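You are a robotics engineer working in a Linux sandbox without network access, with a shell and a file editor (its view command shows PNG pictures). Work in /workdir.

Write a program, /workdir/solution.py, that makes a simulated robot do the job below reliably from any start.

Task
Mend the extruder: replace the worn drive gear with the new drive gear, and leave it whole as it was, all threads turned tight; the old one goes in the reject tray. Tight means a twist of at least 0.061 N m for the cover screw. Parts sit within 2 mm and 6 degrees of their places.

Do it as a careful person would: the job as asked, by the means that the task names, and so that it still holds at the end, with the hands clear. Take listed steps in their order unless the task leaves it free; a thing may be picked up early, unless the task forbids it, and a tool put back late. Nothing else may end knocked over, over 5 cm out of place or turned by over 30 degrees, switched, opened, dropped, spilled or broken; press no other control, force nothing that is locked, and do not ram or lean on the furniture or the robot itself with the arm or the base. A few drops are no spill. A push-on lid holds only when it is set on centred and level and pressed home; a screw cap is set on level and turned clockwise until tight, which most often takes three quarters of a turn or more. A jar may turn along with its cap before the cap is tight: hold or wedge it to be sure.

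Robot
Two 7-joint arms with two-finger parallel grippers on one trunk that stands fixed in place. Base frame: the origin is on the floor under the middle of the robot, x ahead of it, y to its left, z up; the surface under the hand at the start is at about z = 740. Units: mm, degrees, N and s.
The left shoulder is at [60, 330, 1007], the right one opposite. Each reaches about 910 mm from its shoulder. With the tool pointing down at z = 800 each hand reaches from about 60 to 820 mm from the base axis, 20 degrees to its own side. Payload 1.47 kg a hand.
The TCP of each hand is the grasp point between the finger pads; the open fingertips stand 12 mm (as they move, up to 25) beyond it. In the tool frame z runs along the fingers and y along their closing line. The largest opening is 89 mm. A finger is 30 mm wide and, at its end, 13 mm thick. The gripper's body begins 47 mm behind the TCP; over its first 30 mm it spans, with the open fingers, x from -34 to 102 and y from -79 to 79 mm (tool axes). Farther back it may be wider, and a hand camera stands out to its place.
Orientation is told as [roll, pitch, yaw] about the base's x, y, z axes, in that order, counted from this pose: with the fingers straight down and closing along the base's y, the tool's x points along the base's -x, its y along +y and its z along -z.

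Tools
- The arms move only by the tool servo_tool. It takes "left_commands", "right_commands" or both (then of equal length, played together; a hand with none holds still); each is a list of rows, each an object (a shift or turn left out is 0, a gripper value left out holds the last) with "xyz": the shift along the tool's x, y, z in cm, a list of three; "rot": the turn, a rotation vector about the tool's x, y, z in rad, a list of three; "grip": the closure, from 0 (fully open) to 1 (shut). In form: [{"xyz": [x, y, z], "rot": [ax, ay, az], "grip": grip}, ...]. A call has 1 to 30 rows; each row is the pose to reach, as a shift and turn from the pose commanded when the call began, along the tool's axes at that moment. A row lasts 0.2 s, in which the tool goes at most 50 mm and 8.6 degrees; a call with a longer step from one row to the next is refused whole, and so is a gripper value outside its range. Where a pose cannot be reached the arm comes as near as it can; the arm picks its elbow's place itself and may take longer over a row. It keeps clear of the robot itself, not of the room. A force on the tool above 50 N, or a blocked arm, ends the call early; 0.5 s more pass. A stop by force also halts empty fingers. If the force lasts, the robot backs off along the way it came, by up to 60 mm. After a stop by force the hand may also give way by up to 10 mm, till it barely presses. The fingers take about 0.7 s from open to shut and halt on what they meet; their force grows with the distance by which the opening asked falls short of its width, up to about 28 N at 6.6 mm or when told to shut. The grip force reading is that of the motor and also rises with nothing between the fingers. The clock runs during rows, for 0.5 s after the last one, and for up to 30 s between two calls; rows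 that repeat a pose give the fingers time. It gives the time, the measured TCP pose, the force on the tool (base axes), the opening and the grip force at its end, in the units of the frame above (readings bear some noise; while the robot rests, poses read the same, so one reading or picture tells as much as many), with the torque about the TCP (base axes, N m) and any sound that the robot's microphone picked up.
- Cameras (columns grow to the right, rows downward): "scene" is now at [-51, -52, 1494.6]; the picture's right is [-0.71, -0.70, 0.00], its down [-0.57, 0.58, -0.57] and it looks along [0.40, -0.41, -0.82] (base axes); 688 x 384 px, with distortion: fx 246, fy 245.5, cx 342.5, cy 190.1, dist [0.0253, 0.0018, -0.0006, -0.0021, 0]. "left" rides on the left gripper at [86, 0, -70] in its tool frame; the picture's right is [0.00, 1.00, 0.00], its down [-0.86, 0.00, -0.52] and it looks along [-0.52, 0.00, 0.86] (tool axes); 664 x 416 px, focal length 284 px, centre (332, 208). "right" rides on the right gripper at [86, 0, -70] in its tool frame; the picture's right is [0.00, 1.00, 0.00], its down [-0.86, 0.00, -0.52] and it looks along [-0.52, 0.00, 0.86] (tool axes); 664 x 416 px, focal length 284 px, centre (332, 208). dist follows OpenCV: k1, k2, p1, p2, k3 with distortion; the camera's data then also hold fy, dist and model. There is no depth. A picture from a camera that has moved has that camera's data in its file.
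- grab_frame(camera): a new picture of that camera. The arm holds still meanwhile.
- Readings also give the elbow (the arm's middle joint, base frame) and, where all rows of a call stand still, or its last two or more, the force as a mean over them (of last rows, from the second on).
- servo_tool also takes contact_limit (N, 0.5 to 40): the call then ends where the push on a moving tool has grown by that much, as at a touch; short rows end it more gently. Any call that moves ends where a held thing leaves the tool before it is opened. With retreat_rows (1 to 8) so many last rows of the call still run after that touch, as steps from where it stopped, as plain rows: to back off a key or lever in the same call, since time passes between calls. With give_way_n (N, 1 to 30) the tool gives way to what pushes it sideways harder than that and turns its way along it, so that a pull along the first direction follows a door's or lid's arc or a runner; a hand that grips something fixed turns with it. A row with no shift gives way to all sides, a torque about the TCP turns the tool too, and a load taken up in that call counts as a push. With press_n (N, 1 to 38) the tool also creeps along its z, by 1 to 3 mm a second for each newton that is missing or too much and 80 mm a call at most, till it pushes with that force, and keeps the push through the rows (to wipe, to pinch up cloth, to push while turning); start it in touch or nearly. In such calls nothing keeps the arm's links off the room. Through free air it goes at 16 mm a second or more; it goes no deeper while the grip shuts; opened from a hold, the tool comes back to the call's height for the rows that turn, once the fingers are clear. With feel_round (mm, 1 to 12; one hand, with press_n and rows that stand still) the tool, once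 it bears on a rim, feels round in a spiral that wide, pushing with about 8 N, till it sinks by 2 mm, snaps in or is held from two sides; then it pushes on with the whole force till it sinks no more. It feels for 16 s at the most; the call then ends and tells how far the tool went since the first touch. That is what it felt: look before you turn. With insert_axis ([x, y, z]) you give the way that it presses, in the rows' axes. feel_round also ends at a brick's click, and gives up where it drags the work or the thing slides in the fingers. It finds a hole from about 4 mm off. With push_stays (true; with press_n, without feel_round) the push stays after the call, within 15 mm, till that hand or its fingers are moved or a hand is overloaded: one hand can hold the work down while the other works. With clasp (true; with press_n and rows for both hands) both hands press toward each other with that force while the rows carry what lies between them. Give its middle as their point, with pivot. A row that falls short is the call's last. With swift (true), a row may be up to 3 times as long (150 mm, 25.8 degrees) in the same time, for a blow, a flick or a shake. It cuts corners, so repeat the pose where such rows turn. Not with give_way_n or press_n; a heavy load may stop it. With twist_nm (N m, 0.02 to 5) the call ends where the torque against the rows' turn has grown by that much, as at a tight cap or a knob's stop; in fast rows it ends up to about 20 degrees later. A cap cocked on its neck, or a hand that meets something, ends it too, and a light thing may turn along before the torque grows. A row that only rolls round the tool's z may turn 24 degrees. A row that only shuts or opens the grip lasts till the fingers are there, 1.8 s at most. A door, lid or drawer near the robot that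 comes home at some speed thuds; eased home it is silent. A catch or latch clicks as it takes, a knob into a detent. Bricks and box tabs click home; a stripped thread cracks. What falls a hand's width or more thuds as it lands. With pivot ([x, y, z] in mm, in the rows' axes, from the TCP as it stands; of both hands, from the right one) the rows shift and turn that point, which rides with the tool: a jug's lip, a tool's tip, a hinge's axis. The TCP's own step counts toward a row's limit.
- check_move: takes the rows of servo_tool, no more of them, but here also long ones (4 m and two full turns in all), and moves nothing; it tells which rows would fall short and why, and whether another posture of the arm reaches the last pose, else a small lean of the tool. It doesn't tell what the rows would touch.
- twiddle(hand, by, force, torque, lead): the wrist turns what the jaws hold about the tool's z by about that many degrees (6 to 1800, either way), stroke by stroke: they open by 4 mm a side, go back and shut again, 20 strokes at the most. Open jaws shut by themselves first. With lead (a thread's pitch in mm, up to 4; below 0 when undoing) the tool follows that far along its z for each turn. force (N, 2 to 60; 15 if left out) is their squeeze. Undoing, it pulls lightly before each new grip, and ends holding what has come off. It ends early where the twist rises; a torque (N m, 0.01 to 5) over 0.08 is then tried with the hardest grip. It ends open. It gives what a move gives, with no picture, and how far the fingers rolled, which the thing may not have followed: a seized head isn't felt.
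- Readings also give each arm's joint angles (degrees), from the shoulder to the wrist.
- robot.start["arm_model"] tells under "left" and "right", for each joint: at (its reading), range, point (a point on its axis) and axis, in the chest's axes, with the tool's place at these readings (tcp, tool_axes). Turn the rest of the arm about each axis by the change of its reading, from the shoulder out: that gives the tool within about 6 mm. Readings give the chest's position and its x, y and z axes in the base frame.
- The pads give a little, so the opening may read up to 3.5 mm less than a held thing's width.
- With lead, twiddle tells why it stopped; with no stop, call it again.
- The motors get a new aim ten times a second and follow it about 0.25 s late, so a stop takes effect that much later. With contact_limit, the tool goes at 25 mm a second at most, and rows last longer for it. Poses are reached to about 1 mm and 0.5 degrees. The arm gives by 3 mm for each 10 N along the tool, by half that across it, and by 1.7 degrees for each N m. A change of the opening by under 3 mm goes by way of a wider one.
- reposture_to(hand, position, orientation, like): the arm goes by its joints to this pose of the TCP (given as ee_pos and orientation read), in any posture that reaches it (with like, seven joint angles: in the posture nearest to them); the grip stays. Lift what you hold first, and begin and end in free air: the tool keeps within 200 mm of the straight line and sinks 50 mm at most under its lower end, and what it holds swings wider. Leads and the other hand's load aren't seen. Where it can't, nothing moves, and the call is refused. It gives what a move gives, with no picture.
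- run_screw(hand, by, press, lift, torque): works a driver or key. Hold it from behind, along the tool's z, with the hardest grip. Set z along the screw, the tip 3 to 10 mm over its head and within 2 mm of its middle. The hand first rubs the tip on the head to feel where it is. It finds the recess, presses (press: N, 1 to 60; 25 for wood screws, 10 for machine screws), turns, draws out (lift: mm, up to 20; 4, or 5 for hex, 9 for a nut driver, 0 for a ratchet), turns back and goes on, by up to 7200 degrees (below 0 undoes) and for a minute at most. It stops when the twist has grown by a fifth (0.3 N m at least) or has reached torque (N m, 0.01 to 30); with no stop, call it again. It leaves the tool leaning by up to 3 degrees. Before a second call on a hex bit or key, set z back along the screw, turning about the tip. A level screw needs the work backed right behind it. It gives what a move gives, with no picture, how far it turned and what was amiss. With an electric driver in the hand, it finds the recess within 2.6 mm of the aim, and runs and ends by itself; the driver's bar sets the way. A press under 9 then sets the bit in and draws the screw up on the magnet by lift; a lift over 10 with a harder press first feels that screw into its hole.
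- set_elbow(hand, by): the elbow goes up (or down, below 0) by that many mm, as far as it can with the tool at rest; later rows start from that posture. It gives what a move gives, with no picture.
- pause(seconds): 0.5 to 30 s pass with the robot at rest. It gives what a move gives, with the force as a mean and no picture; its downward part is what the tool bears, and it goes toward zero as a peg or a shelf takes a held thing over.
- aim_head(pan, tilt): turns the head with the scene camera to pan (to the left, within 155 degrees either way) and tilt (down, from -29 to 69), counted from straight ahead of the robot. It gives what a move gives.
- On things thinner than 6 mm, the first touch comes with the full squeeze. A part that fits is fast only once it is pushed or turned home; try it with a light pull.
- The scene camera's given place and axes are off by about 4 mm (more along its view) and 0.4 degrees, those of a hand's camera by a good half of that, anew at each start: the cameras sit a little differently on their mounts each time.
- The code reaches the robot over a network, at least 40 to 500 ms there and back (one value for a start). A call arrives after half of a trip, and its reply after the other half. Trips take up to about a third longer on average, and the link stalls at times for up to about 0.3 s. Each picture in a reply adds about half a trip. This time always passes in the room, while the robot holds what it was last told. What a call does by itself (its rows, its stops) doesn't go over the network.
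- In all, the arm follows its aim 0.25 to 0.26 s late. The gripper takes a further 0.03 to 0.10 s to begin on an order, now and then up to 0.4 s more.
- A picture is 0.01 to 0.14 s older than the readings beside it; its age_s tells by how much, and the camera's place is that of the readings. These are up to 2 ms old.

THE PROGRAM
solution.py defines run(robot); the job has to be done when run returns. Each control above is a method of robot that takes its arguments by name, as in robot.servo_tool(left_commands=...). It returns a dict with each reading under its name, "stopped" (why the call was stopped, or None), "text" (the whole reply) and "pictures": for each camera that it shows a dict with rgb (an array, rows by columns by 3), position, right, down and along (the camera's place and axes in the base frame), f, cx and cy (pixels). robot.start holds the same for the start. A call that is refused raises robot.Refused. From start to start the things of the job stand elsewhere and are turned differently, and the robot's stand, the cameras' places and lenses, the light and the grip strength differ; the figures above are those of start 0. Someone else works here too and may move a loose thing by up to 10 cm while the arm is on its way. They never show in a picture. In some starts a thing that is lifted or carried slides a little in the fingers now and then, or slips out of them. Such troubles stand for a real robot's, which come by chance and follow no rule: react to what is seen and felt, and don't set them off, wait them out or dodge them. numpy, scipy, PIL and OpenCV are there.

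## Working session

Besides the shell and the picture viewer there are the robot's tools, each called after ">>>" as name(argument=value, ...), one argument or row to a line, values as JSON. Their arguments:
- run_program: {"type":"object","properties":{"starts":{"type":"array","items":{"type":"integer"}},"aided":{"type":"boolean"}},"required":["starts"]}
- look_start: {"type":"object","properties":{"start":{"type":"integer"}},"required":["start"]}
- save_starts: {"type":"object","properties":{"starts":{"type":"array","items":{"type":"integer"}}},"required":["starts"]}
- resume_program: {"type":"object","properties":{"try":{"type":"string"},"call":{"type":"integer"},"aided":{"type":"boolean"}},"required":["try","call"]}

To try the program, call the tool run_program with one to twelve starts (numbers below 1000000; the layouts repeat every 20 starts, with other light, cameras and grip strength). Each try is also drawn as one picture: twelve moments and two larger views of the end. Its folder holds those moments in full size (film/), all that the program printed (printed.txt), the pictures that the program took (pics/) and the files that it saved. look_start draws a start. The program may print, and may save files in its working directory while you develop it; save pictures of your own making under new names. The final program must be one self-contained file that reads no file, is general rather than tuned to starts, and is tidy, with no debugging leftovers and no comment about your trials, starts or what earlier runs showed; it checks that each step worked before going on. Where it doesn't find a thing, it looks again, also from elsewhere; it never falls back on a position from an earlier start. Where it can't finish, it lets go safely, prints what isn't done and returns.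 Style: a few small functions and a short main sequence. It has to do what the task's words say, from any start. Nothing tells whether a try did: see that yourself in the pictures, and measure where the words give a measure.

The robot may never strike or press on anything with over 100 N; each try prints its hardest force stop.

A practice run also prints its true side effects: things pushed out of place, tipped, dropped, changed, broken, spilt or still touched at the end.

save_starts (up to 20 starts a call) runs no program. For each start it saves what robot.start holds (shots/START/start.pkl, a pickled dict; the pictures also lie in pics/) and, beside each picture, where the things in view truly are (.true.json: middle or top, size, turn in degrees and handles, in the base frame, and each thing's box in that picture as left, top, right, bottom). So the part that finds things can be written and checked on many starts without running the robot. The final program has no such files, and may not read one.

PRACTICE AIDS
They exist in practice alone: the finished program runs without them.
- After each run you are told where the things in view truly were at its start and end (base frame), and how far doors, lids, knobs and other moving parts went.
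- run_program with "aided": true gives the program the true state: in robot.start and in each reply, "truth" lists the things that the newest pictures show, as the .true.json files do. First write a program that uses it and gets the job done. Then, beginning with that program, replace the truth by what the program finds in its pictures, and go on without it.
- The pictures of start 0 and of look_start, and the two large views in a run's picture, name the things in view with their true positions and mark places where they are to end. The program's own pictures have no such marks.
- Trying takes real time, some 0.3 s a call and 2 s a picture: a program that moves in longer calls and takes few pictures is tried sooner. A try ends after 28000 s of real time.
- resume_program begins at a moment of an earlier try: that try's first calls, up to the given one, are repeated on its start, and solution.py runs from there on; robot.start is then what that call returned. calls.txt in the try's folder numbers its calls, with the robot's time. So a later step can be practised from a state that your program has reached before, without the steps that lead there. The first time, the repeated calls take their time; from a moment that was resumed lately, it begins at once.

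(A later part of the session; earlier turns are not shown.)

>>> run_program(
  starts=[0,1,3,6,7,8,9,12,13,14,16,19],
  aided=true,
)

```text
start 0: the program ran to its end; ended at 42 s after 46 calls; force stops 0; side effects: none; picture: runs/021_start0/film.png
truly, at the start (base frame, mm): extruder middle [323.0, -150.0, 786.0], turned -37.0 degrees; extruder cover middle [324.0, -148.0, 824.0], turned -37.0 degrees; new drive gear middle [447.0, -142.0, 755.0], turned -79.0 degrees; reject top [464.0, -318.0, 752.0], turned -91.0 degrees; hex screwdriver middle [324.0, -306.0, 809.0], turned -91.0 degrees; reject tray middle [464.0, -318.0, 759.0], turned -91.0 degrees; extruder leaflet middle [713.0, -151.0, 873.0], turned -99.0 degrees; extruder kit board middle [388.0, -117.0, 770.0], turned -91.0 degrees
truly, at the end (base frame, mm): extruder middle [323.0, -150.0, 786.0], turned -37.0 degrees; extruder cover middle [324.0, -148.0, 824.0], turned -37.0 degrees; new drive gear middle [447.0, -142.0, 755.0], turned -79.0 degrees; cover screw middle [336.0, -133.0, 823.0], turned -37.0 degrees; reject top [464.0, -318.0, 752.0], turned -91.0 degrees; hex screwdriver middle [324.0, -306.0, 809.0], turned -91.0 degrees; reject tray middle [464.0, -318.0, 759.0], turned -91.0 degrees; extruder kit board middle [388.0, -117.0, 770.0], turned -91.0 degrees; extruder leaflet middle [713.0, -151.0, 873.0], turned -99.0 degrees
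right [ 330. -290. 1080.  180.    0.] ease 0.43 reach True done True J [-53.9, -56.2, 34.8, 130.5, 28.7, 98.8, 152.2] elbow [-45.0, -135.4, 1204.4] None
right [ 330. -290. 1080.   10.   15.] ease 1.0 reach False done True J [6.5, -54.3, 0.9, 144.3, 1.4, 75.0, -3.0] elbow [-146.9, -355.7, 1219.6] None
left [ 330.  290. 1080.  180.    0.] ease 0.43 reach True done True J [13.2, -40.5, -3.2, 132.9, -1.9, 87.4, -169.2] elbow [-85.7, 368.6, 1266.8] None
left [ 330.  290. 1080.  -10.   15.] ease 1.0 reach True done True J [-31.8, -60.3, 21.5, 142.5, 26.0, 82.6, -28.8] elbow [-127.3, 190.2, 1195.0] None
left [ 350  230 1040  -20   31] ease 0.41 reach True done True J [-20.8, -70.6, 26.4, 158.1, 41.9, 64.5, -35.4] elbow [-177.2, 215.5, 1149.8] None
left [ 480  110 1040  -20   31] ease 1.0 reach True done True J [-36.4, -41.1, 56.0, 134.7, 48.0, 45.6, -26.0] elbow [-51.7, 198.0, 1246.7] None
left [ 330.  290. 1080.  -10.   15.] ease 1.0 reach True done True J [-32.1, -61.9, 21.5, 143.1, 26.6, 83.0, -29.1] elbow [-130.5, 188.7, 1187.5] None
right [ 350 -230 1040   20   31] ease 0.41 reach True done True J [13.8, -62.4, 4.0, 161.1, 6.6, 50.9, -5.7] elbow [-168.7, -383.7, 1190.0] None
right [ 480 -110 1040   20   31] ease 1.0 reach True done True J [10.2, -22.0, 17.7, 137.9, 4.0, 32.5, 5.7] elbow [-4.9, -327.5, 1294.6] None
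right [ 330. -290. 1080.   10.   15.] ease 1.0 reach True done True J [6.5, -55.1, 0.5, 144.8, 1.6, 74.7, -3.6] elbow [-148.0, -352.7, 1217.7] None
right [ 290. -173.  918.   34.   31.] ease -0.64 reach True done True J [73.5, -88.9, -47.8, 178.0, -67.7, 66.5, 41.9] elbow [16.2, -623.0, 1048.2] None
right [ 336. -133.  909.   53.    0.] ease 1.0 reach True done True J [111.3, -58.1, -64.4, 143.8, -51.8, 77.8, 25.3] elbow [190.5, -532.1, 1181.3] None
right [ 336. -133.  874.   53.    0.] ease 0.87 reach True done True J [112.8, -57.4, -70.4, 146.3, -56.1, 73.3, 26.6] elbow [198.0, -528.4, 1182.4] None
right [ 318. -157.  919.   53.   45.] ease -0.79 reach True done True J [65.4, -90.9, -73.2, 178.5, -82.9, 49.8, 14.4] elbow [-13.9, -617.0, 1016.3] None
right [ 411. -159.  918.   26.   31.] ease 0.22 reach True done True J [93.0, -69.0, -66.2, 157.4, -85.9, 59.1, 55.1] elbow [123.4, -592.5, 1132.0] None
right [ 424. -319.  918.    2.   31.] ease 0.01 reach True done True J [65.0, -77.2, -63.3, 162.5, -85.5, 65.3, 54.5] elbow [-15.0, -606.9, 1092.9] None

start 1: the program ran to its end; ended at 48 s after 49 calls; force stops 0; side effects: none; picture: runs/021_start1/film.png
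truly, at the start (base frame, mm): extruder middle [448.0, 126.0, 786.0], turned -104.0 degrees; extruder cover middle [449.0, 125.0, 824.0], turned -104.0 degrees; new drive gear middle [371.0, 27.0, 755.0], turned 11.0 degrees; cover screw middle [468.0, 121.0, 823.0], turned -104.0 degrees; reject top [512.0, -108.0, 752.0], turned -90.0 degrees; hex screwdriver middle [372.0, -98.0, 809.0], turned -90.0 degrees; reject tray middle [512.0, -108.0, 759.0], turned -90.0 degrees; extruder kit board middle [432.0, 92.0, 770.0], turned -90.0 degrees
truly, at the end (base frame, mm): extruder middle [448.0, 126.0, 786.0], turned -104.0 degrees; extruder cover middle [449.0, 125.0, 824.0], turned -104.0 degrees; new drive gear middle [371.0, 27.0, 755.0], turned 11.0 degrees; cover screw middle [468.0, 121.0, 823.0], turned -104.0 degrees; reject top [512.0, -108.0, 752.0], turned -90.0 degrees; hex screwdriver middle [372.0, -98.0, 809.0], turned -90.0 degrees; reject tray middle [512.0, -108.0, 759.0], turned -90.0 degrees; extruder kit board middle [432.0, 92.0, 770.0], turned -90.0 degrees; extruder leaflet middle [742.0, 79.0, 873.0], turned -86.0 degrees
left [ 330.  290. 1080.  180.    0.] ease 0.43 reach True done True J [62.3, -52.1, -31.7, 131.1, -24.7, 95.8, -141.0] elbow [-8.7, 526.8, 1221.3] None
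left [ 330.  290. 1080.  -10.   15.] ease 1.0 reach True done True J [9.2, -54.0, -0.4, 144.2, -0.3, 74.8, -0.7] elbow [-145.7, 361.4, 1221.6] None
right [ 330. -290. 1080.  180.    0.] ease 0.43 reach True done True J [43.7, -45.1, -22.2, 132.1, -15.5, 90.8, -152.6] elbow [-52.0, -464.0, 1248.6] None
right [ 330. -290. 1080.   10.   15.] ease 1.0 reach True done True J [-5.6, -54.9, 8.2, 143.9, 9.4, 76.0, -11.0] elbow [-146.6, -300.4, 1219.0] None
left [ 350  230 1040  -20   31] ease 0.41 reach True done True J [16.2, -62.1, 2.0, 160.9, 4.0, 50.5, -4.0] elbow [-165.1, 394.0, 1190.8] None
left [ 480  110 1040  -20   31] ease 1.0 reach True done True J [13.6, -21.9, 14.6, 138.3, 1.9, 32.2, 7.4] elbow [-1.3, 331.0, 1297.3] None
left [ 330.  290. 1080.  -10.   15.] ease 1.0 reach True done True J [9.0, -54.4, -0.7, 144.5, 0.0, 74.6, -1.7] elbow [-145.6, 361.4, 1220.5] None
right [ 350 -230 1040   20   31] ease 0.41 reach True done True J [4.0, -63.6, 11.3, 161.0, 18.3, 52.1, -15.7] elbow [-181.1, -338.6, 1182.4] None
right [ 480 -110 1040   20   31] ease 1.0 reach True done True J [-3.2, -24.5, 30.2, 138.0, 14.7, 33.3, -2.4] elbow [-18.8, -299.0, 1290.2] None
right [ 330. -290. 1080.   10.   15.] ease 1.0 reach True done True J [-5.9, -55.4, 8.3, 144.0, 9.8, 76.1, -11.1] elbow [-150.2, -301.5, 1217.6] None
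left [413. 145. 918. -28.  31.] ease 0.29 reach True done True J [23.1, -26.7, 6.2, 163.6, 8.4, 12.5, -5.9] elbow [-19.5, 356.8, 1293.0] None
left [468. 121. 909. -14.   0.] ease 1.0 reach True done True J [13.3, 1.6, 13.7, 125.3, -0.3, 52.9, 13.3] elbow [114.0, 302.5, 1300.9] None
left [468. 121. 874. -14.   0.] ease 1.0 reach True done True J [13.7, 5.3, 13.8, 127.1, -1.9, 48.1, 14.7] elbow [134.6, 300.6, 1294.2] None
left [439. 128. 919. -14.  45.] ease 0.18 reach True done True J [-18.8, -24.8, 45.4, 165.5, -25.4, -13.5, 43.7] elbow [-13.0, 267.4, 1287.0] None
left [342.  55. 918. -44.  31.] ease 0.26 reach True done True J [55.4, -27.1, -15.7, 163.9, -22.3, 12.2, 16.1] elbow [22.2, 412.3, 1289.0] None
left [ 330.  290. 1080.  -10.   15.] ease 1.0 reach True done True J [39.1, -58.2, -17.6, 143.3, -19.6, 79.3, 18.9] elbow [-103.1, 481.8, 1204.9] None
right [ 476. -126.  918.   26.   31.] ease 0.85 reach True done True J [4.1, -12.7, 25.2, 150.9, 20.9, 10.8, -15.7] elbow [41.6, -310.6, 1303.5] None

start 3: the program ran to its end; ended at 56 s after 46 calls; force stops 0; side effects: none; picture: runs/021_start3/film.png
truly, at the start (base frame, mm): extruder middle [468.0, -54.0, 786.0], turned -106.0 degrees; extruder cover middle [469.0, -55.0, 824.0], turned -106.0 degrees; new drive gear middle [340.0, -147.0, 755.0], turned 67.0 degrees; cover screw middle [488.0, -60.0, 823.0], turned -106.0 degrees; reject top [507.0, -295.0, 752.0], turned -90.0 degrees; hex screwdriver middle [367.0, -285.0, 809.0], turned -90.0 degrees; reject tray middle [507.0, -295.0, 759.0], turned -90.0 degrees; extruder kit board middle [427.0, -95.0, 770.0], turned -90.0 degrees; extruder leaflet middle [737.0, -25.0, 873.0], turned -97.0 degrees
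truly, at the end (base frame, mm): extruder middle [468.0, -54.0, 786.0], turned -106.0 degrees; extruder cover middle [469.0, -55.0, 824.0], turned -106.0 degrees; new drive gear middle [340.0, -147.0, 755.0], turned 67.0 degrees; cover screw middle [488.0, -60.0, 823.0], turned -106.0 degrees; worn drive gear middle [468.0, -54.0, 812.0], turned -106.0 degrees; reject top [507.0, -295.0, 752.0], turned -90.0 degrees; hex screwdriver middle [367.0, -285.0, 809.0], turned -90.0 degrees; reject tray middle [507.0, -295.0, 759.0], turned -90.0 degrees; extruder kit board middle [427.0, -95.0, 770.0], turned -90.0 degrees; extruder leaflet middle [737.0, -25.0, 873.0], turned -97.0 degrees
right [ 330. -290. 1080.  180.    0.] ease 0.43 reach True done True J [-58.4, -59.3, 35.8, 130.7, 31.1, 101.0, 148.5] elbow [-34.4, -118.6, 1195.2] None
right [ 330. -290. 1080.   10.   15.] ease 1.0 reach False done True J [2.5, -54.1, 3.6, 144.0, 3.9, 75.2, -5.4] elbow [-144.5, -334.5, 1220.8] None
left [ 330.  290. 1080.  180.    0.] ease 0.43 reach True done True J [20.9, -40.6, -8.0, 132.5, -5.2, 87.8, -165.0] elbow [-79.1, 392.3, 1264.2] None
left [ 330.  290. 1080.  -10.   15.] ease 1.0 reach True done True J [-25.7, -58.6, 18.7, 143.2, 22.3, 80.4, -25.0] elbow [-132.9, 218.2, 1201.2] None
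left [ 350  230 1040  -20   31] ease 0.41 reach True done True J [-14.9, -69.3, 23.6, 159.2, 37.1, 61.0, -30.6] elbow [-180.7, 242.5, 1157.3] None
left [ 480  110 1040  -20   31] ease 1.0 reach True done True J [-29.2, -35.0, 51.5, 135.7, 40.1, 40.6, -20.7] elbow [-43.0, 227.4, 1265.1] None
left [ 330.  290. 1080.  -10.   15.] ease 1.0 reach True done True J [-26.3, -59.1, 19.1, 142.9, 22.8, 80.7, -25.5] elbow [-135.4, 212.8, 1196.7] None
right [ 350 -230 1040   20   31] ease 0.41 reach True done True J [10.7, -63.1, 6.8, 161.2, 10.6, 51.1, -8.7] elbow [-174.5, -367.0, 1185.4] None
right [ 480 -110 1040   20   31] ease 1.0 reach True done True J [6.0, -22.7, 21.7, 137.7, 7.8, 32.7, 2.9] elbow [-11.6, -317.0, 1297.0] None
right [ 330. -290. 1080.   10.   15.] ease 1.0 reach True done True J [2.7, -54.8, 2.8, 144.7, 4.0, 74.8, -5.8] elbow [-149.2, -340.5, 1216.5] None
right [435. -76. 918.  34.  31.] ease 0.76 reach True done True J [18.0, -14.5, 18.8, 153.2, 16.3, 10.6, -11.7] elbow [32.3, -321.9, 1302.3] None
right [488. -60. 909. -16.   0.] ease 1.0 reach True done True J [-0.3, 12.0, 34.6, 114.4, -8.4, 55.6, 54.2] elbow [164.4, -301.0, 1286.2] None
right [488. -60. 874. -16.   0.] ease 1.0 reach True done True J [0.6, 15.4, 33.4, 116.7, -10.7, 50.9, 56.0] elbow [179.7, -301.1, 1277.8] None
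right [459. -52. 919. -16.  45.] ease 1.0 reach True done True J [12.8, -1.5, 34.3, 136.1, -65.4, 42.8, 112.8] elbow [89.9, -290.8, 1303.3] None
right [ 307. -169.  918.   33.   31.] ease -0.53 reach True done True J [46.4, -63.2, -22.8, 179.5, -34.8, 34.0, 21.0] elbow [-89.8, -519.3, 1183.8] None
right [ 467. -298.  918.    4.   31.] ease 0.38 reach True done True J [30.0, -25.9, -32.8, 159.8, -40.8, 14.5, 28.7] elbow [-2.1, -397.8, 1288.2] None

start 6: the program crashed; ended at 41 s after 46 calls; force stops 0; side effects: none; picture: runs/021_start6/film.png
truly, at the start (base frame, mm): extruder middle [461.0, 42.0, 787.0], turned -94.0 degrees; extruder cover middle [462.0, 42.0, 825.0], turned -94.0 degrees; new drive gear middle [339.0, 104.0, 755.0], turned -58.0 degrees; cover screw middle [482.0, 40.0, 824.0], turned -94.0 degrees; reject top [469.0, -83.0, 752.0], turned 1.0 degrees; hex screwdriver middle [373.0, -257.0, 809.0], turned -92.0 degrees; reject tray middle [469.0, -83.0, 759.0], turned 1.0 degrees; extruder kit board middle [438.0, -69.0, 770.0], turned -92.0 degrees; extruder leaflet middle [785.0, -86.0, 873.0], turned -77.0 degrees
truly, at the end (base frame, mm): extruder middle [461.0, 42.0, 787.0], turned -94.0 degrees; extruder cover middle [462.0, 42.0, 825.0], turned -94.0 degrees; new drive gear middle [339.0, 104.0, 755.0], turned -58.0 degrees; cover screw middle [482.0, 40.0, 824.0], turned -94.0 degrees; reject top [469.0, -83.0, 752.0], turned 1.0 degrees; hex screwdriver middle [373.0, -257.0, 809.0], turned -92.0 degrees; extruder kit board middle [438.0, -69.0, 770.0], turned -92.0 degrees; reject tray middle [469.0, -83.0, 759.0], turned 1.0 degrees
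  15.] ease 1.0 reach True done True J [-0.7, -55.1, 5.1, 144.6, 6.3, 74.9, -8.1] elbow [-151.7, 321.0, 1218.7] None
right [ 350 -230 1040   20   31] ease 0.41 reach True done True J [6.9, -63.1, 9.0, 160.7, 14.9, 52.2, -12.6] elbow [-175.7, -354.1, 1186.7] None
right [ 480 -110 1040   20   31] ease 1.0 reach True done True J [0.8, -24.0, 26.6, 138.1, 11.5, 32.9, 0.0] elbow [-17.0, -309.1, 1293.9] None
right [ 330. -290. 1080.   10.   15.] ease 1.0 reach True done True J [-1.3, -54.8, 5.3, 144.6, 6.7, 74.8, -8.7] elbow [-148.1, -319.9, 1220.8] None
left [429.  65. 918. -36.  31.] ease 0.77 reach True done True J [14.6, -13.9, 24.3, 152.6, 20.0, 10.3, -14.4] elbow [29.6, 312.7, 1301.0] None
left [482.  41. 909.  -4.   0.] ease 1.0 reach True done True J [-0.3, 13.4, 37.1, 113.4, -9.5, 55.9, 37.2] elbow [167.9, 299.7, 1282.3] None
left [482.  41. 874.  -4.   0.] ease 1.0 reach True done True J [1.2, 16.9, 35.7, 115.3, -12.8, 51.7, 39.4] elbow [183.3, 299.4, 1274.6] None
left [452.  43. 919.  -4.  45.] ease 0.91 reach True done True J [0.5, -7.8, 38.4, 142.9, -75.7, 20.6, 104.3] elbow [59.1, 294.8, 1301.4] None
left [308. 129. 918. -39.  31.] ease -0.35 reach True done False J [38.3, -30.5, -3.4, 167.9, -40.3, 9.6, 44.4] elbow [-18.6, 396.7, 1287.3] stopped in row 6 (left hand): the arm was blocked (forearm on something outside); the commanded pose is now the measured one
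Traceback (most recent call last):
  File "solution.py", line 230, in run
    if b is not a: go(a,raised(a.pose,60),a.rest); a=b
                   ~~^^^^^^^^^^^^^^^^^^^^^^^^^^^^
  File "solution.py", line 209, in go
    d=a.follow(s,g)
  File "solution.py", line 126, in follow
    if self.servo([self.row(pose) for pose in part], **options)["stopped"]:
       ~~~~~~~~~~^^^^^^^^^^^^^^^^^^^^^^^^^^^^^^^^^^^^^^^^^^^^^^
  File "solution.py", line 115, in servo
    return self.note(self.robot.servo_tool(**{self.side + "_commands": rows}, **options))
                     ~~~~~~~~~~~~~~~~~~~~~^^^^^^^^^^^^^^^^^^^^^^^^^^^^^^^^^^^^^^^^^^^^^^
Refused: row 1 steps farther than a row can; nothing moved

start 7: the program ran to its end; ended at 43 s after 46 calls; force stops 0; side effects: none; picture: runs/021_start7/film.png
truly, at the start (base frame, mm): extruder middle [327.0, 82.0, 786.0], turned -94.0 degrees; extruder cover middle [328.0, 82.0, 824.0], turned -94.0 degrees; new drive gear middle [306.0, 369.0, 755.0], turned 15.0 degrees; reject top [455.0, 199.0, 752.0], turned 74.0 degrees; hex screwdriver middle [335.0, -21.0, 809.0], turned -91.0 degrees; extruder kit board middle [399.0, 168.0, 770.0], turned -91.0 degrees; reject tray middle [455.0, 199.0, 759.0], turned 74.0 degrees; extruder leaflet middle [717.0, 169.0, 873.0], turned -99.0 degrees
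truly, at the end (base frame, mm): extruder middle [327.0, 82.0, 786.0], turned -94.0 degrees; extruder cover middle [328.0, 82.0, 824.0], turned -94.0 degrees; new drive gear middle [306.0, 369.0, 755.0], turned 15.0 degrees; cover screw middle [348.0, 81.0, 823.0], turned -94.0 degrees; reject top [455.0, 199.0, 752.0], turned 74.0 degrees; reject tray middle [455.0, 199.0, 759.0], turned 74.0 degrees; extruder kit board middle [399.0, 168.0, 770.0], turned -91.0 degrees; hex screwdriver middle [335.0, -21.0, 809.0], turned -91.0 degrees; extruder leaflet middle [717.0, 169.0, 873.0], turned -99.0 degrees
left [ 330.  290. 1080.  180.    0.] ease 0.43 reach True done True J [-51.4, -55.2, 34.1, 131.0, 27.7, 97.8, 153.9] elbow [-52.3, 145.6, 1208.1] None
left [ 330.  290. 1080.  -10.   15.] ease 1.0 reach False done True J [8.2, -54.0, -0.2, 144.0, 0.5, 75.1, -2.0] elbow [-144.5, 359.1, 1222.0] None
right [ 330. -290. 1080.  180.    0.] ease 0.43 reach True done True J [18.8, -40.1, -6.9, 132.1, -4.5, 87.8, -166.3] elbow [-80.2, -386.4, 1266.9] None
right [ 330. -290. 1080.   10.   15.] ease 1.0 reach True done True J [-27.0, -59.2, 19.6, 143.1, 22.9, 81.0, -25.5] elbow [-134.2, -210.8, 1199.1] None
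left [ 350  230 1040  -20   31] ease 0.41 reach True done True J [15.1, -62.5, 2.5, 161.1, 5.0, 50.4, -4.9] elbow [-167.2, 387.8, 1188.3] None
left [ 480  110 1040  -20   31] ease 1.0 reach True done True J [12.3, -21.9, 15.5, 138.4, 2.7, 31.9, 6.1] elbow [-6.2, 330.7, 1298.3] None
left [ 330.  290. 1080.  -10.   15.] ease 1.0 reach True done True J [8.1, -54.4, 0.0, 144.1, 1.0, 75.1, -2.0] elbow [-146.7, 358.1, 1221.9] None
right [ 350 -230 1040   20   31] ease 0.41 reach True done True J [-16.3, -68.8, 24.2, 158.9, 38.2, 61.5, -32.2] elbow [-179.9, -238.1, 1158.0] None
right [ 480 -110 1040   20   31] ease 1.0 reach True done True J [-31.2, -36.5, 53.0, 135.0, 41.4, 42.0, -21.2] elbow [-48.0, -217.3, 1261.5] None
right [ 330. -290. 1080.   10.   15.] ease 1.0 reach True done True J [-28.7, -59.6, 19.9, 143.1, 24.4, 81.0, -27.0] elbow [-132.9, -203.8, 1200.6] None
left [298. 109. 918. -43.  31.] ease -0.31 reach True done True J [36.5, -49.0, 11.5, 175.7, 17.2, 23.2, -10.4] elbow [-96.9, 432.0, 1240.0] None
left [348.  81. 909.  -4.   0.] ease 1.0 reach True done True J [11.6, -14.8, 28.2, 140.8, 9.0, 52.5, 29.4] elbow [26.5, 313.9, 1302.3] None
left [348.  81. 874.  -4.   0.] ease 1.0 reach True done True J [11.1, -10.0, 29.8, 143.1, 6.8, 46.0, 32.1] elbow [49.1, 304.4, 1304.5] None
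left [318.  83. 919.  -4.  45.] ease -0.01 reach True done True J [28.0, -38.3, 29.1, 167.9, -46.5, 23.4, 91.9] elbow [-83.5, 375.5, 1262.8] None
left [266. 363. 918.   9.  31.] ease -0.95 reach False done False J [88.6, -90.7, -36.2, 180.5, -75.1, 90.7, 90.4] elbow [85.3, 621.7, 1046.2] None
left [417. 212. 918. -18.  31.] ease 0.11 reach True done True J [91.5, -88.9, -65.5, 159.4, -91.5, 79.4, 54.9] elbow [116.7, 621.9, 1035.1] None

start 8: the program crashed; ended at 53 s after 46 calls; force stops 0; side effects: none; picture: runs/021_start8/film.png
truly, at the start (base frame, mm): extruder middle [601.0, 94.0, 786.0], turned -111.0 degrees; extruder cover middle [602.0, 94.0, 824.0], turned -111.0 degrees; new drive gear middle [385.0, 208.0, 755.0], turned -126.0 degrees; reject top [457.0, -19.0, 752.0], turned 155.0 degrees; hex screwdriver middle [482.0, -147.0, 809.0], turned -90.0 degrees; reject tray middle [457.0, -19.0, 759.0], turned 155.0 degrees; extruder kit board middle [543.0, 43.0, 770.0], turned -90.0 degrees
truly, at the end (base frame, mm): extruder middle [601.0, 94.0, 786.0], turned -111.0 degrees; extruder cover middle [602.0, 94.0, 824.0], turned -111.0 degrees; new drive gear middle [385.0, 208.0, 755.0], turned -126.0 degrees; reject top [457.0, -19.0, 752.0], turned 155.0 degrees; extruder kit board middle [543.0, 43.0, 770.0], turned -90.0 degrees; reject tray middle [457.0, -19.0, 759.0], turned 155.0 degrees; hex screwdriver middle [482.0, -147.0, 809.0], turned -90.0 degrees
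 1.0 reach True done True J [-7.4, -55.5, 9.1, 144.2, 10.8, 76.0, -12.4] elbow [-150.9, 293.3, 1219.0] None
right [ 350 -230 1040   20   31] ease 0.41 reach True done True J [-15.8, -69.0, 24.2, 159.0, 38.3, 61.2, -31.8] elbow [-182.2, -239.4, 1157.1] None
right [ 480 -110 1040   20   31] ease 1.0 reach True done True J [-30.1, -36.3, 52.1, 135.6, 40.8, 41.5, -20.6] elbow [-46.8, -222.4, 1261.6] None
right [ 330. -290. 1080.   10.   15.] ease 1.0 reach True done True J [-28.0, -59.6, 19.7, 143.2, 23.8, 80.8, -26.7] elbow [-132.9, -208.4, 1198.2] None
left [564. 110. 918. -24.  31.] ease 1.0 reach True done True J [-10.6, 4.8, 33.2, 134.3, -9.5, 10.9, 7.3] elbow [134.5, 315.7, 1293.5] None
left [621.  86. 909. -21.   0.] ease 0.99 reach True done True J [1.9, 33.4, 28.7, 84.7, -16.7, 66.4, 12.5] elbow [257.4, 299.2, 1225.5] None
left [621.  86. 874. -21.   0.] ease 1.0 reach True done True J [2.1, 35.4, 27.8, 87.4, -17.9, 61.6, 12.7] elbow [264.3, 300.7, 1219.2] None
left [593.  97. 919. -21.  45.] ease 1.0 reach True done True J [47.0, 11.2, -28.7, 136.1, -26.2, -12.7, 27.9] elbow [147.9, 275.0, 1286.9] None
left [348. 222. 918. -21.  31.] ease -0.44 reach True done False J [60.8, -42.9, -49.0, 164.3, -72.5, 26.3, 51.2] elbow [9.8, 499.0, 1245.8] stopped in row 7 (left hand): the arm was blocked (forearm on something outside); the commanded pose is now the measured one
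Traceback (most recent call last):
  File "solution.py", line 230, in run
    if b is not a: go(a,raised(a.pose,60),a.rest); a=b
                   ~~^^^^^^^^^^^^^^^^^^^^^^^^^^^^
  File "solution.py", line 209, in go
    d=a.follow(s,g)
  File "solution.py", line 126, in follow
    if self.servo([self.row(pose) for pose in part], **options)["stopped"]:
       ~~~~~~~~~~^^^^^^^^^^^^^^^^^^^^^^^^^^^^^^^^^^^^^^^^^^^^^^
  File "solution.py", line 115, in servo
    return self.note(self.robot.servo_tool(**{self.side + "_commands": rows}, **options))
                     ~~~~~~~~~~~~~~~~~~~~~^^^^^^^^^^^^^^^^^^^^^^^^^^^^^^^^^^^^^^^^^^^^^^
Refused: row 1 steps farther than a row can; nothing moved

start 9: the program ran to its end; ended at 69 s after 49 calls; force stops 0; side effects: none; picture: runs/021_start9/film.png
truly, at the start (base frame, mm): extruder middle [536.0, 47.0, 786.0], turned -72.0 degrees; extruder cover middle [537.0, 48.0, 824.0], turned -72.0 degrees; new drive gear middle [464.0, 336.0, 755.0], turned -10.0 degrees; cover screw middle [556.0, 54.0, 823.0], turned -72.0 degrees; reject top [640.0, -109.0, 752.0], turned -90.0 degrees; hex screwdriver middle [500.0, -99.0, 809.0], turned -90.0 degrees; reject tray middle [640.0, -109.0, 759.0], turned -90.0 degrees; extruder kit board middle [560.0, 91.0, 770.0], turned -90.0 degrees
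truly, at the end (base frame, mm): extruder middle [536.0, 47.0, 786.0], turned -72.0 degrees; extruder cover middle [537.0, 48.0, 824.0], turned -72.0 degrees; new drive gear middle [464.0, 336.0, 755.0], turned -10.0 degrees; cover screw middle [556.0, 54.0, 823.0], turned -72.0 degrees; reject top [640.0, -109.0, 752.0], turned -90.0 degrees; hex screwdriver middle [500.0, -99.0, 809.0], turned -90.0 degrees; reject tray middle [640.0, -109.0, 759.0], turned -90.0 degrees; extruder kit board middle [560.0, 91.0, 770.0], turned -90.0 degrees; extruder leaflet middle [874.0, 77.0, 873.0], turned -96.0 degrees
left [ 330.  290. 1080.  180.    0.] ease 0.44 reach True done True J [58.4, -50.5, -29.6, 131.5, -22.7, 94.4, -143.3] elbow [-22.9, 509.6, 1228.8] None
left [ 330.  290. 1080.  -10.   15.] ease 1.0 reach True done True J [6.5, -53.9, 1.0, 144.1, 1.4, 75.0, -2.7] elbow [-146.8, 354.9, 1222.8] None
right [ 330. -290. 1080.  180.    0.] ease 0.43 reach True done True J [64.6, -53.0, -32.9, 131.0, -25.9, 96.1, -139.8] elbow [-2.6, -529.3, 1220.1] None
right [ 330. -290. 1080.   10.   15.] ease 1.0 reach True done True J [11.3, -53.9, -1.7, 144.0, -1.7, 75.3, 0.5] elbow [-143.2, -373.6, 1224.5] None
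left [ 350  230 1040  -20   31] ease 0.41 reach True done True J [14.0, -62.7, 3.5, 161.5, 6.4, 50.5, -6.4] elbow [-169.6, 385.3, 1186.8] None
left [ 480  110 1040  -20   31] ease 1.0 reach True done True J [10.7, -21.8, 17.2, 138.2, 4.2, 31.9, 5.5] elbow [-3.8, 326.2, 1297.7] None
left [ 330.  290. 1080.  -10.   15.] ease 1.0 reach True done True J [6.7, -55.2, 0.6, 144.4, 1.4, 75.4, -3.0] elbow [-148.8, 354.4, 1216.5] None
right [ 350 -230 1040   20   31] ease 0.41 reach True done True J [17.8, -62.4, 0.7, 161.3, 1.9, 50.0, -2.4] elbow [-164.7, -403.5, 1188.6] None
right [ 480 -110 1040   20   31] ease 1.0 reach True done True J [15.9, -21.7, 12.3, 138.4, 0.5, 32.0, 8.0] elbow [-0.3, -336.3, 1297.7] None
right [ 330. -290. 1080.   10.   15.] ease 1.0 reach True done True J [10.9, -54.8, -1.7, 144.4, -1.0, 75.1, 0.0] elbow [-147.4, -371.1, 1219.7] None
left [502.  67. 918. -31.  31.] ease 1.0 reach True done True J [14.7, -2.6, 16.2, 142.0, 1.6, 9.8, -0.9] elbow [92.4, 307.5, 1306.7] None
left [556.  53. 909.  18.   0.] ease 1.0 reach True done True J [16.0, 22.4, 15.4, 98.1, -6.4, 60.4, 51.2] elbow [210.7, 272.3, 1259.9] None
left [556.  53. 874.  18.   0.] ease 1.0 reach True done True J [16.2, 24.4, 14.7, 101.4, -7.2, 54.9, 51.9] elbow [218.7, 269.1, 1253.5] None
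left [527.  44. 919.  18.  45.] ease 1.0 reach True done True J [36.8, 8.7, 5.3, 124.2, -66.0, 42.8, 109.2] elbow [132.5, 269.4, 1288.9] None
left [424. 335. 918.   1.  31.] ease 0.01 reach True done True J [26.7, -39.7, -36.5, 166.1, -51.9, 23.0, 35.8] elbow [-62.3, 429.9, 1258.4] None
left [ 330.  290. 1080.  -10.   15.] ease 1.0 reach True done True J [42.0, -58.8, -18.7, 143.2, -21.5, 80.0, 21.1] elbow [-96.5, 495.4, 1201.3] None
right [ 603. -123.  918.   21.   31.] ease 1.0 reach True done True J [14.9, 9.1, 5.7, 127.9, -4.3, 12.3, 3.6] elbow [155.7, -300.1, 1286.9] None

start 12: the program ran to its end; ended at 54 s after 49 calls; force stops 0; side effects: none; picture: runs/021_start12/film.png
truly, at the start (base frame, mm): extruder middle [468.0, 54.0, 786.0], turned -97.0 degrees; extruder cover middle [469.0, 53.0, 824.0], turned -97.0 degrees; new drive gear middle [522.0, 368.0, 755.0], turned 154.0 degrees; cover screw middle [489.0, 51.0, 823.0], turned -97.0 degrees; reject top [586.0, -72.0, 752.0], turned -91.0 degrees; hex screwdriver middle [446.0, -59.0, 809.0], turned -91.0 degrees; extruder kit board middle [510.0, 130.0, 770.0], turned -91.0 degrees; reject tray middle [586.0, -72.0, 759.0], turned -91.0 degrees
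truly, at the end (base frame, mm): extruder middle [468.0, 54.0, 786.0], turned -97.0 degrees; extruder cover middle [469.0, 53.0, 824.0], turned -97.0 degrees; new drive gear middle [522.0, 368.0, 755.0], turned 154.0 degrees; cover screw middle [489.0, 51.0, 823.0], turned -97.0 degrees; reject top [586.0, -72.0, 752.0], turned -91.0 degrees; hex screwdriver middle [446.0, -59.0, 809.0], turned -91.0 degrees; reject tray middle [586.0, -72.0, 759.0], turned -91.0 degrees; extruder kit board middle [510.0, 130.0, 770.0], turned -91.0 degrees; extruder leaflet middle [826.0, 109.0, 873.0], turned -82.0 degrees
left [ 330.  290. 1080.  180.    0.] ease 0.43 reach True done True J [62.7, -52.6, -31.9, 131.3, -25.1, 95.9, -140.8] elbow [-9.7, 521.0, 1221.9] None
left [ 330.  290. 1080.  -10.   15.] ease 1.0 reach True done True J [9.7, -54.0, -0.8, 144.0, -0.6, 75.1, -0.9] elbow [-144.5, 364.8, 1221.9] None
right [ 330. -290. 1080.  180.    0.] ease 0.43 reach True done True J [33.9, -42.0, -16.3, 132.2, -10.8, 88.7, -158.2] elbow [-65.1, -428.5, 1259.2] None
right [ 330. -290. 1080.   10.   15.] ease 1.0 reach True done True J [-14.4, -56.4, 12.6, 144.0, 15.3, 77.1, -17.1] elbow [-144.4, -262.6, 1209.7] None
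left [ 350  230 1040  -20   31] ease 0.41 reach True done True J [16.4, -62.2, 2.1, 160.9, 3.6, 50.6, -3.5] elbow [-166.2, 396.6, 1190.1] None
left [ 480  110 1040  -20   31] ease 1.0 reach True done True J [13.9, -21.9, 13.8, 137.8, 1.9, 32.7, 7.1] elbow [-2.0, 330.0, 1299.3] None
left [ 330.  290. 1080.  -10.   15.] ease 1.0 reach True done True J [9.4, -54.6, -0.9, 144.3, 0.0, 74.9, -1.4] elbow [-145.4, 366.2, 1220.4] None
right [ 350 -230 1040   20   31] ease 0.41 reach True done True J [-3.9, -65.1, 16.9, 159.7, 26.1, 55.9, -21.9] elbow [-185.1, -298.8, 1173.8] None
right [ 480 -110 1040   20   31] ease 1.0 reach True done True J [-14.5, -28.0, 40.5, 137.6, 24.8, 34.7, -9.3] elbow [-29.8, -267.4, 1284.0] None
right [ 330. -290. 1080.   10.   15.] ease 1.0 reach True done True J [-14.1, -57.2, 12.2, 144.3, 15.3, 77.6, -17.7] elbow [-150.2, -265.8, 1209.1] None
left [435.  76. 918. -34.  31.] ease 0.76 reach True done True J [24.5, -14.1, 10.7, 154.1, 8.4, 9.4, -6.2] elbow [34.9, 329.4, 1302.6] None
left [489.  51. 909.  -7.   0.] ease 1.0 reach True done True J [15.2, 11.9, 18.6, 113.1, -4.1, 55.6, 28.7] elbow [161.1, 285.3, 1281.7] None
left [489.  51. 874.  -7.   0.] ease 1.0 reach True done True J [16.0, 15.0, 18.1, 115.1, -6.0, 50.8, 30.1] elbow [174.6, 280.9, 1280.1] None
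left [459.  55. 919.  -7.  45.] ease 0.82 reach True done True J [14.8, -7.3, 21.1, 143.7, -82.1, 18.0, 105.1] elbow [65.7, 308.7, 1305.6] None
left [482. 365. 918.   5.  31.] ease 0.51 reach True done True J [23.2, -23.1, -34.1, 157.0, -39.3, 14.2, 28.4] elbow [3.7, 385.0, 1293.6] None
left [ 330.  290. 1080.  -10.   15.] ease 1.0 reach True done True J [35.0, -57.6, -15.3, 143.8, -16.9, 78.2, 16.3] elbow [-113.5, 467.5, 1206.1] None
right [550. -90. 918.  26.  31.] ease 1.0 reach True done True J [-21.1, 6.6, 45.7, 134.2, -18.1, 11.2, 13.6] elbow [139.2, -320.5, 1296.6] None

start 13: the program ran to its end; ended at 48 s after 49 calls; force stops 0; side effects: none; picture: runs/021_start13/film.png
truly, at the start (base frame, mm): extruder middle [519.0, 207.0, 786.0], turned -101.0 degrees; extruder cover middle [521.0, 207.0, 824.0], turned -101.0 degrees; new drive gear middle [382.0, 348.0, 755.0], turned -143.0 degrees; cover screw middle [540.0, 203.0, 823.0], turned -101.0 degrees; reject top [569.0, -68.0, 752.0], turned -92.0 degrees; hex screwdriver middle [429.0, -54.0, 809.0], turned -92.0 degrees; reject tray middle [569.0, -68.0, 759.0], turned -92.0 degrees; extruder leaflet middle [799.0, -23.0, 873.0], turned -93.0 degrees; extruder kit board middle [494.0, 134.0, 770.0], turned -92.0 degrees
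truly, at the end (base frame, mm): extruder middle [519.0, 207.0, 786.0], turned -101.0 degrees; extruder cover middle [521.0, 207.0, 824.0], turned -101.0 degrees; new drive gear middle [382.0, 348.0, 755.0], turned -143.0 degrees; reject top [569.0, -68.0, 752.0], turned -92.0 degrees; hex screwdriver middle [429.0, -54.0, 809.0], turned -92.0 degrees; reject tray middle [569.0, -68.0, 759.0], turned -92.0 degrees; extruder leaflet middle [799.0, -23.0, 873.0], turned -93.0 degrees; extruder kit board middle [494.0, 134.0, 770.0], turned -92.0 degrees
eft [ 330.  290. 1080.  180.    0.] ease 0.43 reach True done True J [-34.7, -47.4, 26.7, 131.9, 19.2, 91.9, 164.9] elbow [-78.9, 209.3, 1241.0] None
left [ 330.  290. 1080.  -10.   15.] ease 1.0 reach False done True J [21.5, -55.3, -7.7, 144.2, -8.5, 75.8, 7.1] elbow [-135.3, 414.8, 1214.9] None
right [ 330. -290. 1080.  180.    0.] ease 0.43 reach True done True J [6.7, -40.4, 0.9, 133.2, 0.7, 87.1, -172.6] elbow [-89.2, -346.9, 1262.7] None
right [ 330. -290. 1080.   10.   15.] ease 1.0 reach True done True J [-34.1, -61.3, 22.5, 142.4, 27.4, 83.6, -30.4] elbow [-124.3, -183.5, 1192.0] None
left [ 350  230 1040  -20   31] ease 0.41 reach True done True J [26.1, -63.2, -5.9, 161.5, -7.9, 51.1, 5.3] elbow [-152.5, 439.9, 1188.6] None
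left [ 480  110 1040  -20   31] ease 1.0 reach True done True J [27.3, -21.6, 1.4, 138.0, -7.2, 32.9, 13.8] elbow [9.1, 355.9, 1299.2] None
left [ 330.  290. 1080.  -10.   15.] ease 1.0 reach True done True J [21.3, -55.2, -8.1, 144.0, -8.4, 75.9, 6.4] elbow [-134.4, 411.9, 1217.0] None
right [ 350 -230 1040   20   31] ease 0.41 reach True done True J [-23.1, -71.8, 27.6, 158.0, 43.7, 66.1, -36.8] elbow [-172.1, -203.6, 1144.5] None
right [ 480 -110 1040   20   31] ease 1.0 reach True done True J [-38.7, -43.5, 56.9, 134.5, 51.0, 47.7, -27.9] elbow [-53.1, -184.5, 1241.4] None
right [ 330. -290. 1080.   10.   15.] ease 1.0 reach True done True J [-34.5, -62.3, 22.4, 143.1, 28.2, 83.5, -31.1] elbow [-125.8, -181.7, 1185.3] None
left [480. 217. 918. -15.  31.] ease 0.61 reach True done True J [23.1, -17.8, -10.0, 156.8, -11.6, 9.8, 9.1] elbow [27.3, 354.7, 1303.2] None
left [540. 203. 909. -11.   0.] ease 1.0 reach True done True J [26.9, 9.3, -12.6, 116.3, 2.5, 54.8, 1.8] elbow [151.6, 295.7, 1288.4] None
left [540. 203. 874. -11.   0.] ease 1.0 reach True done True J [26.6, 11.8, -12.3, 118.9, 3.3, 49.8, 1.6] elbow [160.4, 292.0, 1283.0] None
left [510. 209. 919. -11.  45.] ease 0.46 reach True done True J [-30.6, -12.1, 39.7, 159.1, -26.3, -16.8, 29.0] elbow [57.7, 288.8, 1300.7] None
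left [342. 346. 918.   3.  31.] ease -0.61 reach True done True J [-57.9, -42.5, 26.7, 161.4, -125.7, -41.6, 112.7] elbow [-6.0, 179.9, 1255.0] None
left [ 330.  290. 1080.  -10.   15.] ease 1.0 reach True done True J [-68.8, -40.4, 39.2, 122.2, -144.9, -80.9, 132.7] elbow [32.7, 172.2, 1254.4] None
right [533. -86. 918.  27.  31.] ease 1.0 reach True done True J [-67.2, -19.3, 96.4, 133.7, 51.1, 19.7, -37.3] elbow [68.6, -215.6, 1281.3] None

start 14: the program ran to its end; ended at 54 s after 52 calls; force stops 0; side effects: none; picture: runs/021_start14/film.png
truly, at the start (base frame, mm): extruder middle [428.0, -61.0, 786.0], turned -78.0 degrees; extruder cover middle [430.0, -61.0, 824.0], turned -78.0 degrees; new drive gear middle [326.0, 115.0, 755.0], turned 67.0 degrees; cover screw middle [449.0, -57.0, 823.0], turned -78.0 degrees; reject top [269.0, -127.0, 752.0], turned 24.0 degrees; hex screwdriver middle [329.0, -299.0, 809.0], turned -89.0 degrees; extruder kit board middle [385.0, -108.0, 770.0], turned -89.0 degrees; reject tray middle [269.0, -127.0, 759.0], turned 24.0 degrees; extruder leaflet middle [733.0, -169.0, 873.0], turned -84.0 degrees
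truly, at the end (base frame, mm): extruder middle [428.0, -61.0, 786.0], turned -78.0 degrees; extruder cover middle [430.0, -61.0, 824.0], turned -78.0 degrees; new drive gear middle [326.0, 115.0, 755.0], turned 67.0 degrees; reject top [269.0, -127.0, 752.0], turned 24.0 degrees; reject tray middle [269.0, -127.0, 759.0], turned 24.0 degrees; hex screwdriver middle [329.0, -299.0, 809.0], turned -89.0 degrees; extruder kit board middle [385.0, -108.0, 770.0], turned -89.0 degrees
    0.] ease 0.43 reach True done False J [36.7, -29.6, -14.8, 128.3, -7.3, 80.5, -155.0] elbow [-13.6, 400.8, 1284.7] stopped in row 5 (left hand): the arm was blocked; the commanded pose is now the measured one
left [ 330.  290. 1080.  -10.   15.] ease 1.0 reach True done True J [-9.0, -55.1, 9.7, 143.8, 11.7, 76.3, -13.4] elbow [-146.7, 290.5, 1218.0] None
left [ 350  230 1040  -20   31] ease 0.41 reach True done True J [1.0, -63.8, 13.4, 160.3, 21.4, 53.4, -18.3] elbow [-181.9, 320.8, 1182.7] None
left [ 480  110 1040  -20   31] ease 1.0 reach True done True J [-6.9, -25.7, 33.3, 137.6, 18.3, 34.2, -5.1] elbow [-21.0, 289.6, 1289.5] None
left [ 330.  290. 1080.  -10.   15.] ease 1.0 reach True done True J [-9.0, -56.1, 9.7, 144.7, 11.5, 76.2, -13.6] elbow [-151.3, 287.2, 1213.6] None
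right [ 350 -230 1040   20   31] ease 0.41 reach True done True J [19.0, -62.4, -0.4, 160.9, 0.4, 50.7, -1.6] elbow [-161.0, -406.8, 1190.1] None
right [ 480 -110 1040   20   31] ease 1.0 reach True done True J [17.5, -21.3, 11.1, 137.8, -0.8, 32.5, 9.4] elbow [0.2, -338.0, 1297.0] None
right [ 330. -290. 1080.   10.   15.] ease 1.0 reach True done True J [12.0, -54.4, -2.8, 144.6, -2.2, 74.5, 0.4] elbow [-142.9, -376.9, 1222.5] None
right [396. -85. 918.  36.  31.] ease 0.44 reach True done True J [30.7, -22.0, 6.9, 160.6, 7.4, 10.7, -5.1] elbow [5.0, -359.1, 1299.0] None
right [449. -57. 909.  12.   0.] ease 1.0 reach True done True J [18.9, 4.5, 16.6, 122.0, -1.5, 53.4, 24.2] elbow [124.3, -289.4, 1292.9] None
right [449. -57. 874.  12.   0.] ease 1.0 reach True done True J [19.1, 8.1, 16.3, 124.1, -2.9, 47.9, 25.0] elbow [142.9, -285.0, 1290.0] None
right [419. -63. 919.  12.  45.] ease 0.45 reach True done True J [-5.1, -18.8, 39.0, 151.7, -78.6, 5.9, 101.3] elbow [5.6, -291.2, 1295.5] None
right [ 330. -290. 1080.   10.   15.] ease 1.0 reach True done True J [37.0, -57.5, -16.5, 143.3, -18.0, 78.5, 17.4] elbow [-105.9, -472.0, 1205.9] None
left [295. 140. 918. -39.  31.] ease -0.47 reach True done False J [24.1, -61.4, 21.0, 177.1, 29.6, 35.6, -17.6] elbow [-161.7, 409.7, 1190.2] stopped in row 6 (left hand): the arm was blocked; the commanded pose is now the measured one
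left [ 330.  290. 1080.  -10.   15.] ease 1.0 reach True done True J [-2.6, -54.9, 5.9, 144.0, 7.2, 75.8, -9.1] elbow [-150.5, 313.0, 1217.5] None
right [ 240. -155.  918.   44.   31.] ease -0.8 reach False done False J [73.4, -97.5, -36.6, 181.2, -52.9, 71.6, 33.7] elbow [4.7, -623.4, 1011.1] None

start 16: the program ran to its end; ended at 50 s after 51 calls; force stops 0; side effects: none; picture: runs/021_start16/film.png
truly, at the start (base frame, mm): extruder middle [548.0, -15.0, 786.0], turned -139.0 degrees; extruder cover middle [549.0, -16.0, 824.0], turned -139.0 degrees; new drive gear middle [409.0, 66.0, 755.0], turned -66.0 degrees; cover screw middle [562.0, -31.0, 823.0], turned -139.0 degrees; reject top [442.0, -199.0, 752.0], turned -83.0 degrees; hex screwdriver middle [430.0, -291.0, 809.0], turned -92.0 degrees; reject tray middle [442.0, -199.0, 759.0], turned -83.0 degrees; extruder kit board middle [497.0, -103.0, 770.0], turned -92.0 degrees
truly, at the end (base frame, mm): extruder middle [548.0, -15.0, 786.0], turned -139.0 degrees; extruder cover middle [549.0, -16.0, 824.0], turned -139.0 degrees; new drive gear middle [409.0, 66.0, 755.0], turned -66.0 degrees; reject top [442.0, -199.0, 752.0], turned -83.0 degrees; hex screwdriver middle [430.0, -291.0, 809.0], turned -92.0 degrees; reject tray middle [442.0, -199.0, 759.0], turned -83.0 degrees; extruder kit board middle [497.0, -103.0, 770.0], turned -92.0 degrees; extruder leaflet middle [834.0, -144.0, 873.0], turned -85.0 degrees
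 -16.6, 119.5, -7.0, 84.9, -142.5] elbow [20.2, 400.5, 1294.5] stopped in row 3 (left hand): the arm was blocked (forearm on something outside); the commanded pose is now the measured one
left [ 330.  290. 1080.  -10.   15.] ease 1.0 reach True done False J [33.3, -30.9, -10.2, 125.3, 0.4, 85.6, -91.0] elbow [-20.0, 395.8, 1284.4] stopped in row 11 (left hand): the arm was blocked (forearm on something outside); the commanded pose is now the measured one
left [ 350  230 1040  -20   31] ease 0.41 reach True done True J [5.3, -63.9, 10.6, 161.5, 16.8, 51.7, -14.2] elbow [-179.5, 341.5, 1185.6] None
left [ 480  110 1040  -20   31] ease 1.0 reach True done True J [-1.4, -24.2, 28.6, 137.6, 13.2, 33.9, -1.0] elbow [-17.6, 301.6, 1293.7] None
left [ 330.  290. 1080.  -10.   15.] ease 1.0 reach True done True J [-3.9, -54.7, 7.1, 144.1, 8.5, 75.3, -10.1] elbow [-145.6, 309.9, 1222.1] None
right [ 350 -230 1040   20   31] ease 0.41 reach True done True J [19.0, -62.6, -0.2, 161.5, 0.3, 50.2, -1.2] elbow [-160.8, -405.4, 1185.9] None
right [ 480 -110 1040   20   31] ease 1.0 reach True done True J [17.3, -21.3, 11.0, 137.7, -1.0, 32.6, 9.5] elbow [0.8, -336.9, 1297.4] None
right [ 330. -290. 1080.   10.   15.] ease 1.0 reach True done True J [12.3, -55.0, -2.7, 144.9, -2.0, 74.7, 0.4] elbow [-144.6, -378.7, 1220.7] None
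right [514. -37. 918.  33.  31.] ease 1.0 reach True done True J [22.2, 3.0, 10.1, 135.7, -1.6, 10.8, 0.8] elbow [117.1, -297.0, 1295.3] None
right [562. -31. 909. -49.   0.] ease 1.0 reach True done True J [29.1, 24.4, 2.1, 94.3, -0.9, 61.1, 80.3] elbow [205.1, -245.7, 1254.7] None
right [562. -31. 874. -49.   0.] ease 1.0 reach True done True J [29.1, 26.8, 2.0, 96.7, -1.0, 56.4, 80.3] elbow [216.3, -239.1, 1245.4] None
right [542.  -8. 919. -49.  45.] ease 1.0 reach True done True J [56.4, 28.6, -8.9, 94.6, -42.9, 70.8, 117.3] elbow [171.7, -178.8, 1236.9] None
right [ 330. -290. 1080.   10.   15.] ease 1.0 reach True done True J [56.7, -63.9, -25.1, 142.2, -30.5, 85.7, 31.0] elbow [-53.4, -548.0, 1179.6] None
left [377.  90. 918. -37.  31.] ease 0.29 reach True done True J [20.8, -27.4, 21.6, 162.6, 29.3, 14.1, -21.1] elbow [-31.5, 344.0, 1290.4] None
left [ 330.  290. 1080.  -10.   15.] ease 1.0 reach True done True J [-3.2, -54.7, 6.5, 144.5, 7.9, 75.3, -9.5] elbow [-148.1, 315.2, 1218.0] None
right [ 404. -212.  918.   19.   31.] ease 0.01 reach True done True J [57.5, -45.8, -46.5, 164.9, -64.0, 31.4, 44.6] elbow [-9.8, -505.0, 1238.5] None

start 19: the program ran to its end; ended at 46 s after 46 calls; force stops 0; side effects: none; picture: runs/021_start19/film.png
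truly, at the start (base frame, mm): extruder middle [508.0, 144.0, 786.0], turned -129.0 degrees; extruder cover middle [509.0, 143.0, 824.0], turned -129.0 degrees; new drive gear middle [344.0, 225.0, 755.0], turned -176.0 degrees; cover screw middle [524.0, 130.0, 823.0], turned -129.0 degrees; reject top [346.0, 93.0, 752.0], turned 141.0 degrees; hex screwdriver middle [378.0, -124.0, 809.0], turned -92.0 degrees; extruder kit board middle [446.0, 64.0, 770.0], turned -92.0 degrees; reject tray middle [346.0, 93.0, 759.0], turned 141.0 degrees; extruder leaflet middle [769.0, 125.0, 873.0], turned -101.0 degrees
truly, at the end (base frame, mm): extruder middle [508.0, 144.0, 786.0], turned -129.0 degrees; extruder cover middle [509.0, 143.0, 824.0], turned -129.0 degrees; new drive gear middle [344.0, 225.0, 755.0], turned -176.0 degrees; cover screw middle [524.0, 130.0, 823.0], turned -129.0 degrees; reject top [346.0, 93.0, 752.0], turned 141.0 degrees; reject tray middle [346.0, 93.0, 759.0], turned 141.0 degrees; extruder kit board middle [446.0, 64.0, 770.0], turned -92.0 degrees; hex screwdriver middle [378.0, -124.0, 809.0], turned -92.0 degrees
left [ 330.  290. 1080.  180.    0.] ease 0.43 reach True done True J [-46.7, -52.6, 32.1, 131.0, 25.1, 95.9, 157.2] elbow [-60.2, 160.8, 1220.9] None
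left [ 330.  290. 1080.  -10.   15.] ease 1.0 reach False done True J [12.6, -54.7, -2.5, 144.5, -2.6, 74.9, 0.9] elbow [-143.1, 377.8, 1217.1] None
right [ 330. -290. 1080.  180.    0.] ease 0.43 reach True done True J [16.9, -40.0, -6.0, 132.5, -3.9, 87.4, -167.6] elbow [-79.7, -378.1, 1266.1] None
right [ 330. -290. 1080.   10.   15.] ease 1.0 reach True done True J [-28.6, -60.1, 20.2, 142.9, 24.2, 81.6, -26.9] elbow [-132.1, -203.8, 1197.5] None
left [ 350  230 1040  -20   31] ease 0.41 reach True done True J [18.6, -62.1, 0.3, 161.1, 0.7, 50.2, -1.2] elbow [-160.4, 405.4, 1189.1] None
left [ 480  110 1040  -20   31] ease 1.0 reach True done True J [17.3, -21.7, 10.8, 138.5, 0.0, 32.0, 8.4] elbow [1.5, 340.4, 1301.1] None
left [ 330.  290. 1080.  -10.   15.] ease 1.0 reach True done True J [11.8, -54.7, -2.3, 144.4, -2.0, 75.2, 0.4] elbow [-145.3, 375.9, 1219.5] None
right [ 350 -230 1040   20   31] ease 0.41 reach True done True J [-17.8, -70.0, 25.0, 159.2, 39.5, 62.6, -33.4] elbow [-179.3, -230.8, 1152.6] None
right [ 480 -110 1040   20   31] ease 1.0 reach True done True J [-32.3, -38.4, 53.1, 135.7, 44.2, 43.4, -23.4] elbow [-52.4, -209.6, 1253.1] None
right [ 330. -290. 1080.   10.   15.] ease 1.0 reach True done True J [-29.2, -59.8, 20.6, 142.3, 24.7, 82.0, -27.1] elbow [-128.5, -201.0, 1198.6] None
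left [471. 159. 918. -23.  31.] ease 0.69 reach True done True J [20.2, -15.4, 2.7, 155.7, 2.3, 8.7, -1.5] elbow [32.3, 336.9, 1303.4] None
left [524. 131. 909. -39.   0.] ease 1.0 reach True done True J [23.6, 10.5, -0.5, 113.5, 0.3, 56.2, -16.3] elbow [157.3, 288.6, 1288.3] None
left [524. 131. 874. -39.   0.] ease 1.0 reach True done True J [23.6, 12.8, -0.4, 117.4, -0.1, 49.6, -15.4] elbow [167.1, 282.6, 1282.8] None
left [501. 150. 919. -39.  45.] ease 0.62 reach True done True J [34.1, -8.2, -6.9, 144.9, 96.6, 7.7, -105.8] elbow [71.2, 327.6, 1302.5] None
left [306. 239. 918. -20.  31.] ease -0.73 reach True done True J [82.9, -50.7, -29.5, 165.3, 121.3, -49.5, -106.7] elbow [61.2, 530.7, 1232.1] None
left [315. 119. 918. -40.  31.] ease -0.25 reach True done True J [100.9, -32.7, -36.8, 152.6, 123.1, -37.9, -114.0] elbow [114.9, 445.5, 1274.2] None
```

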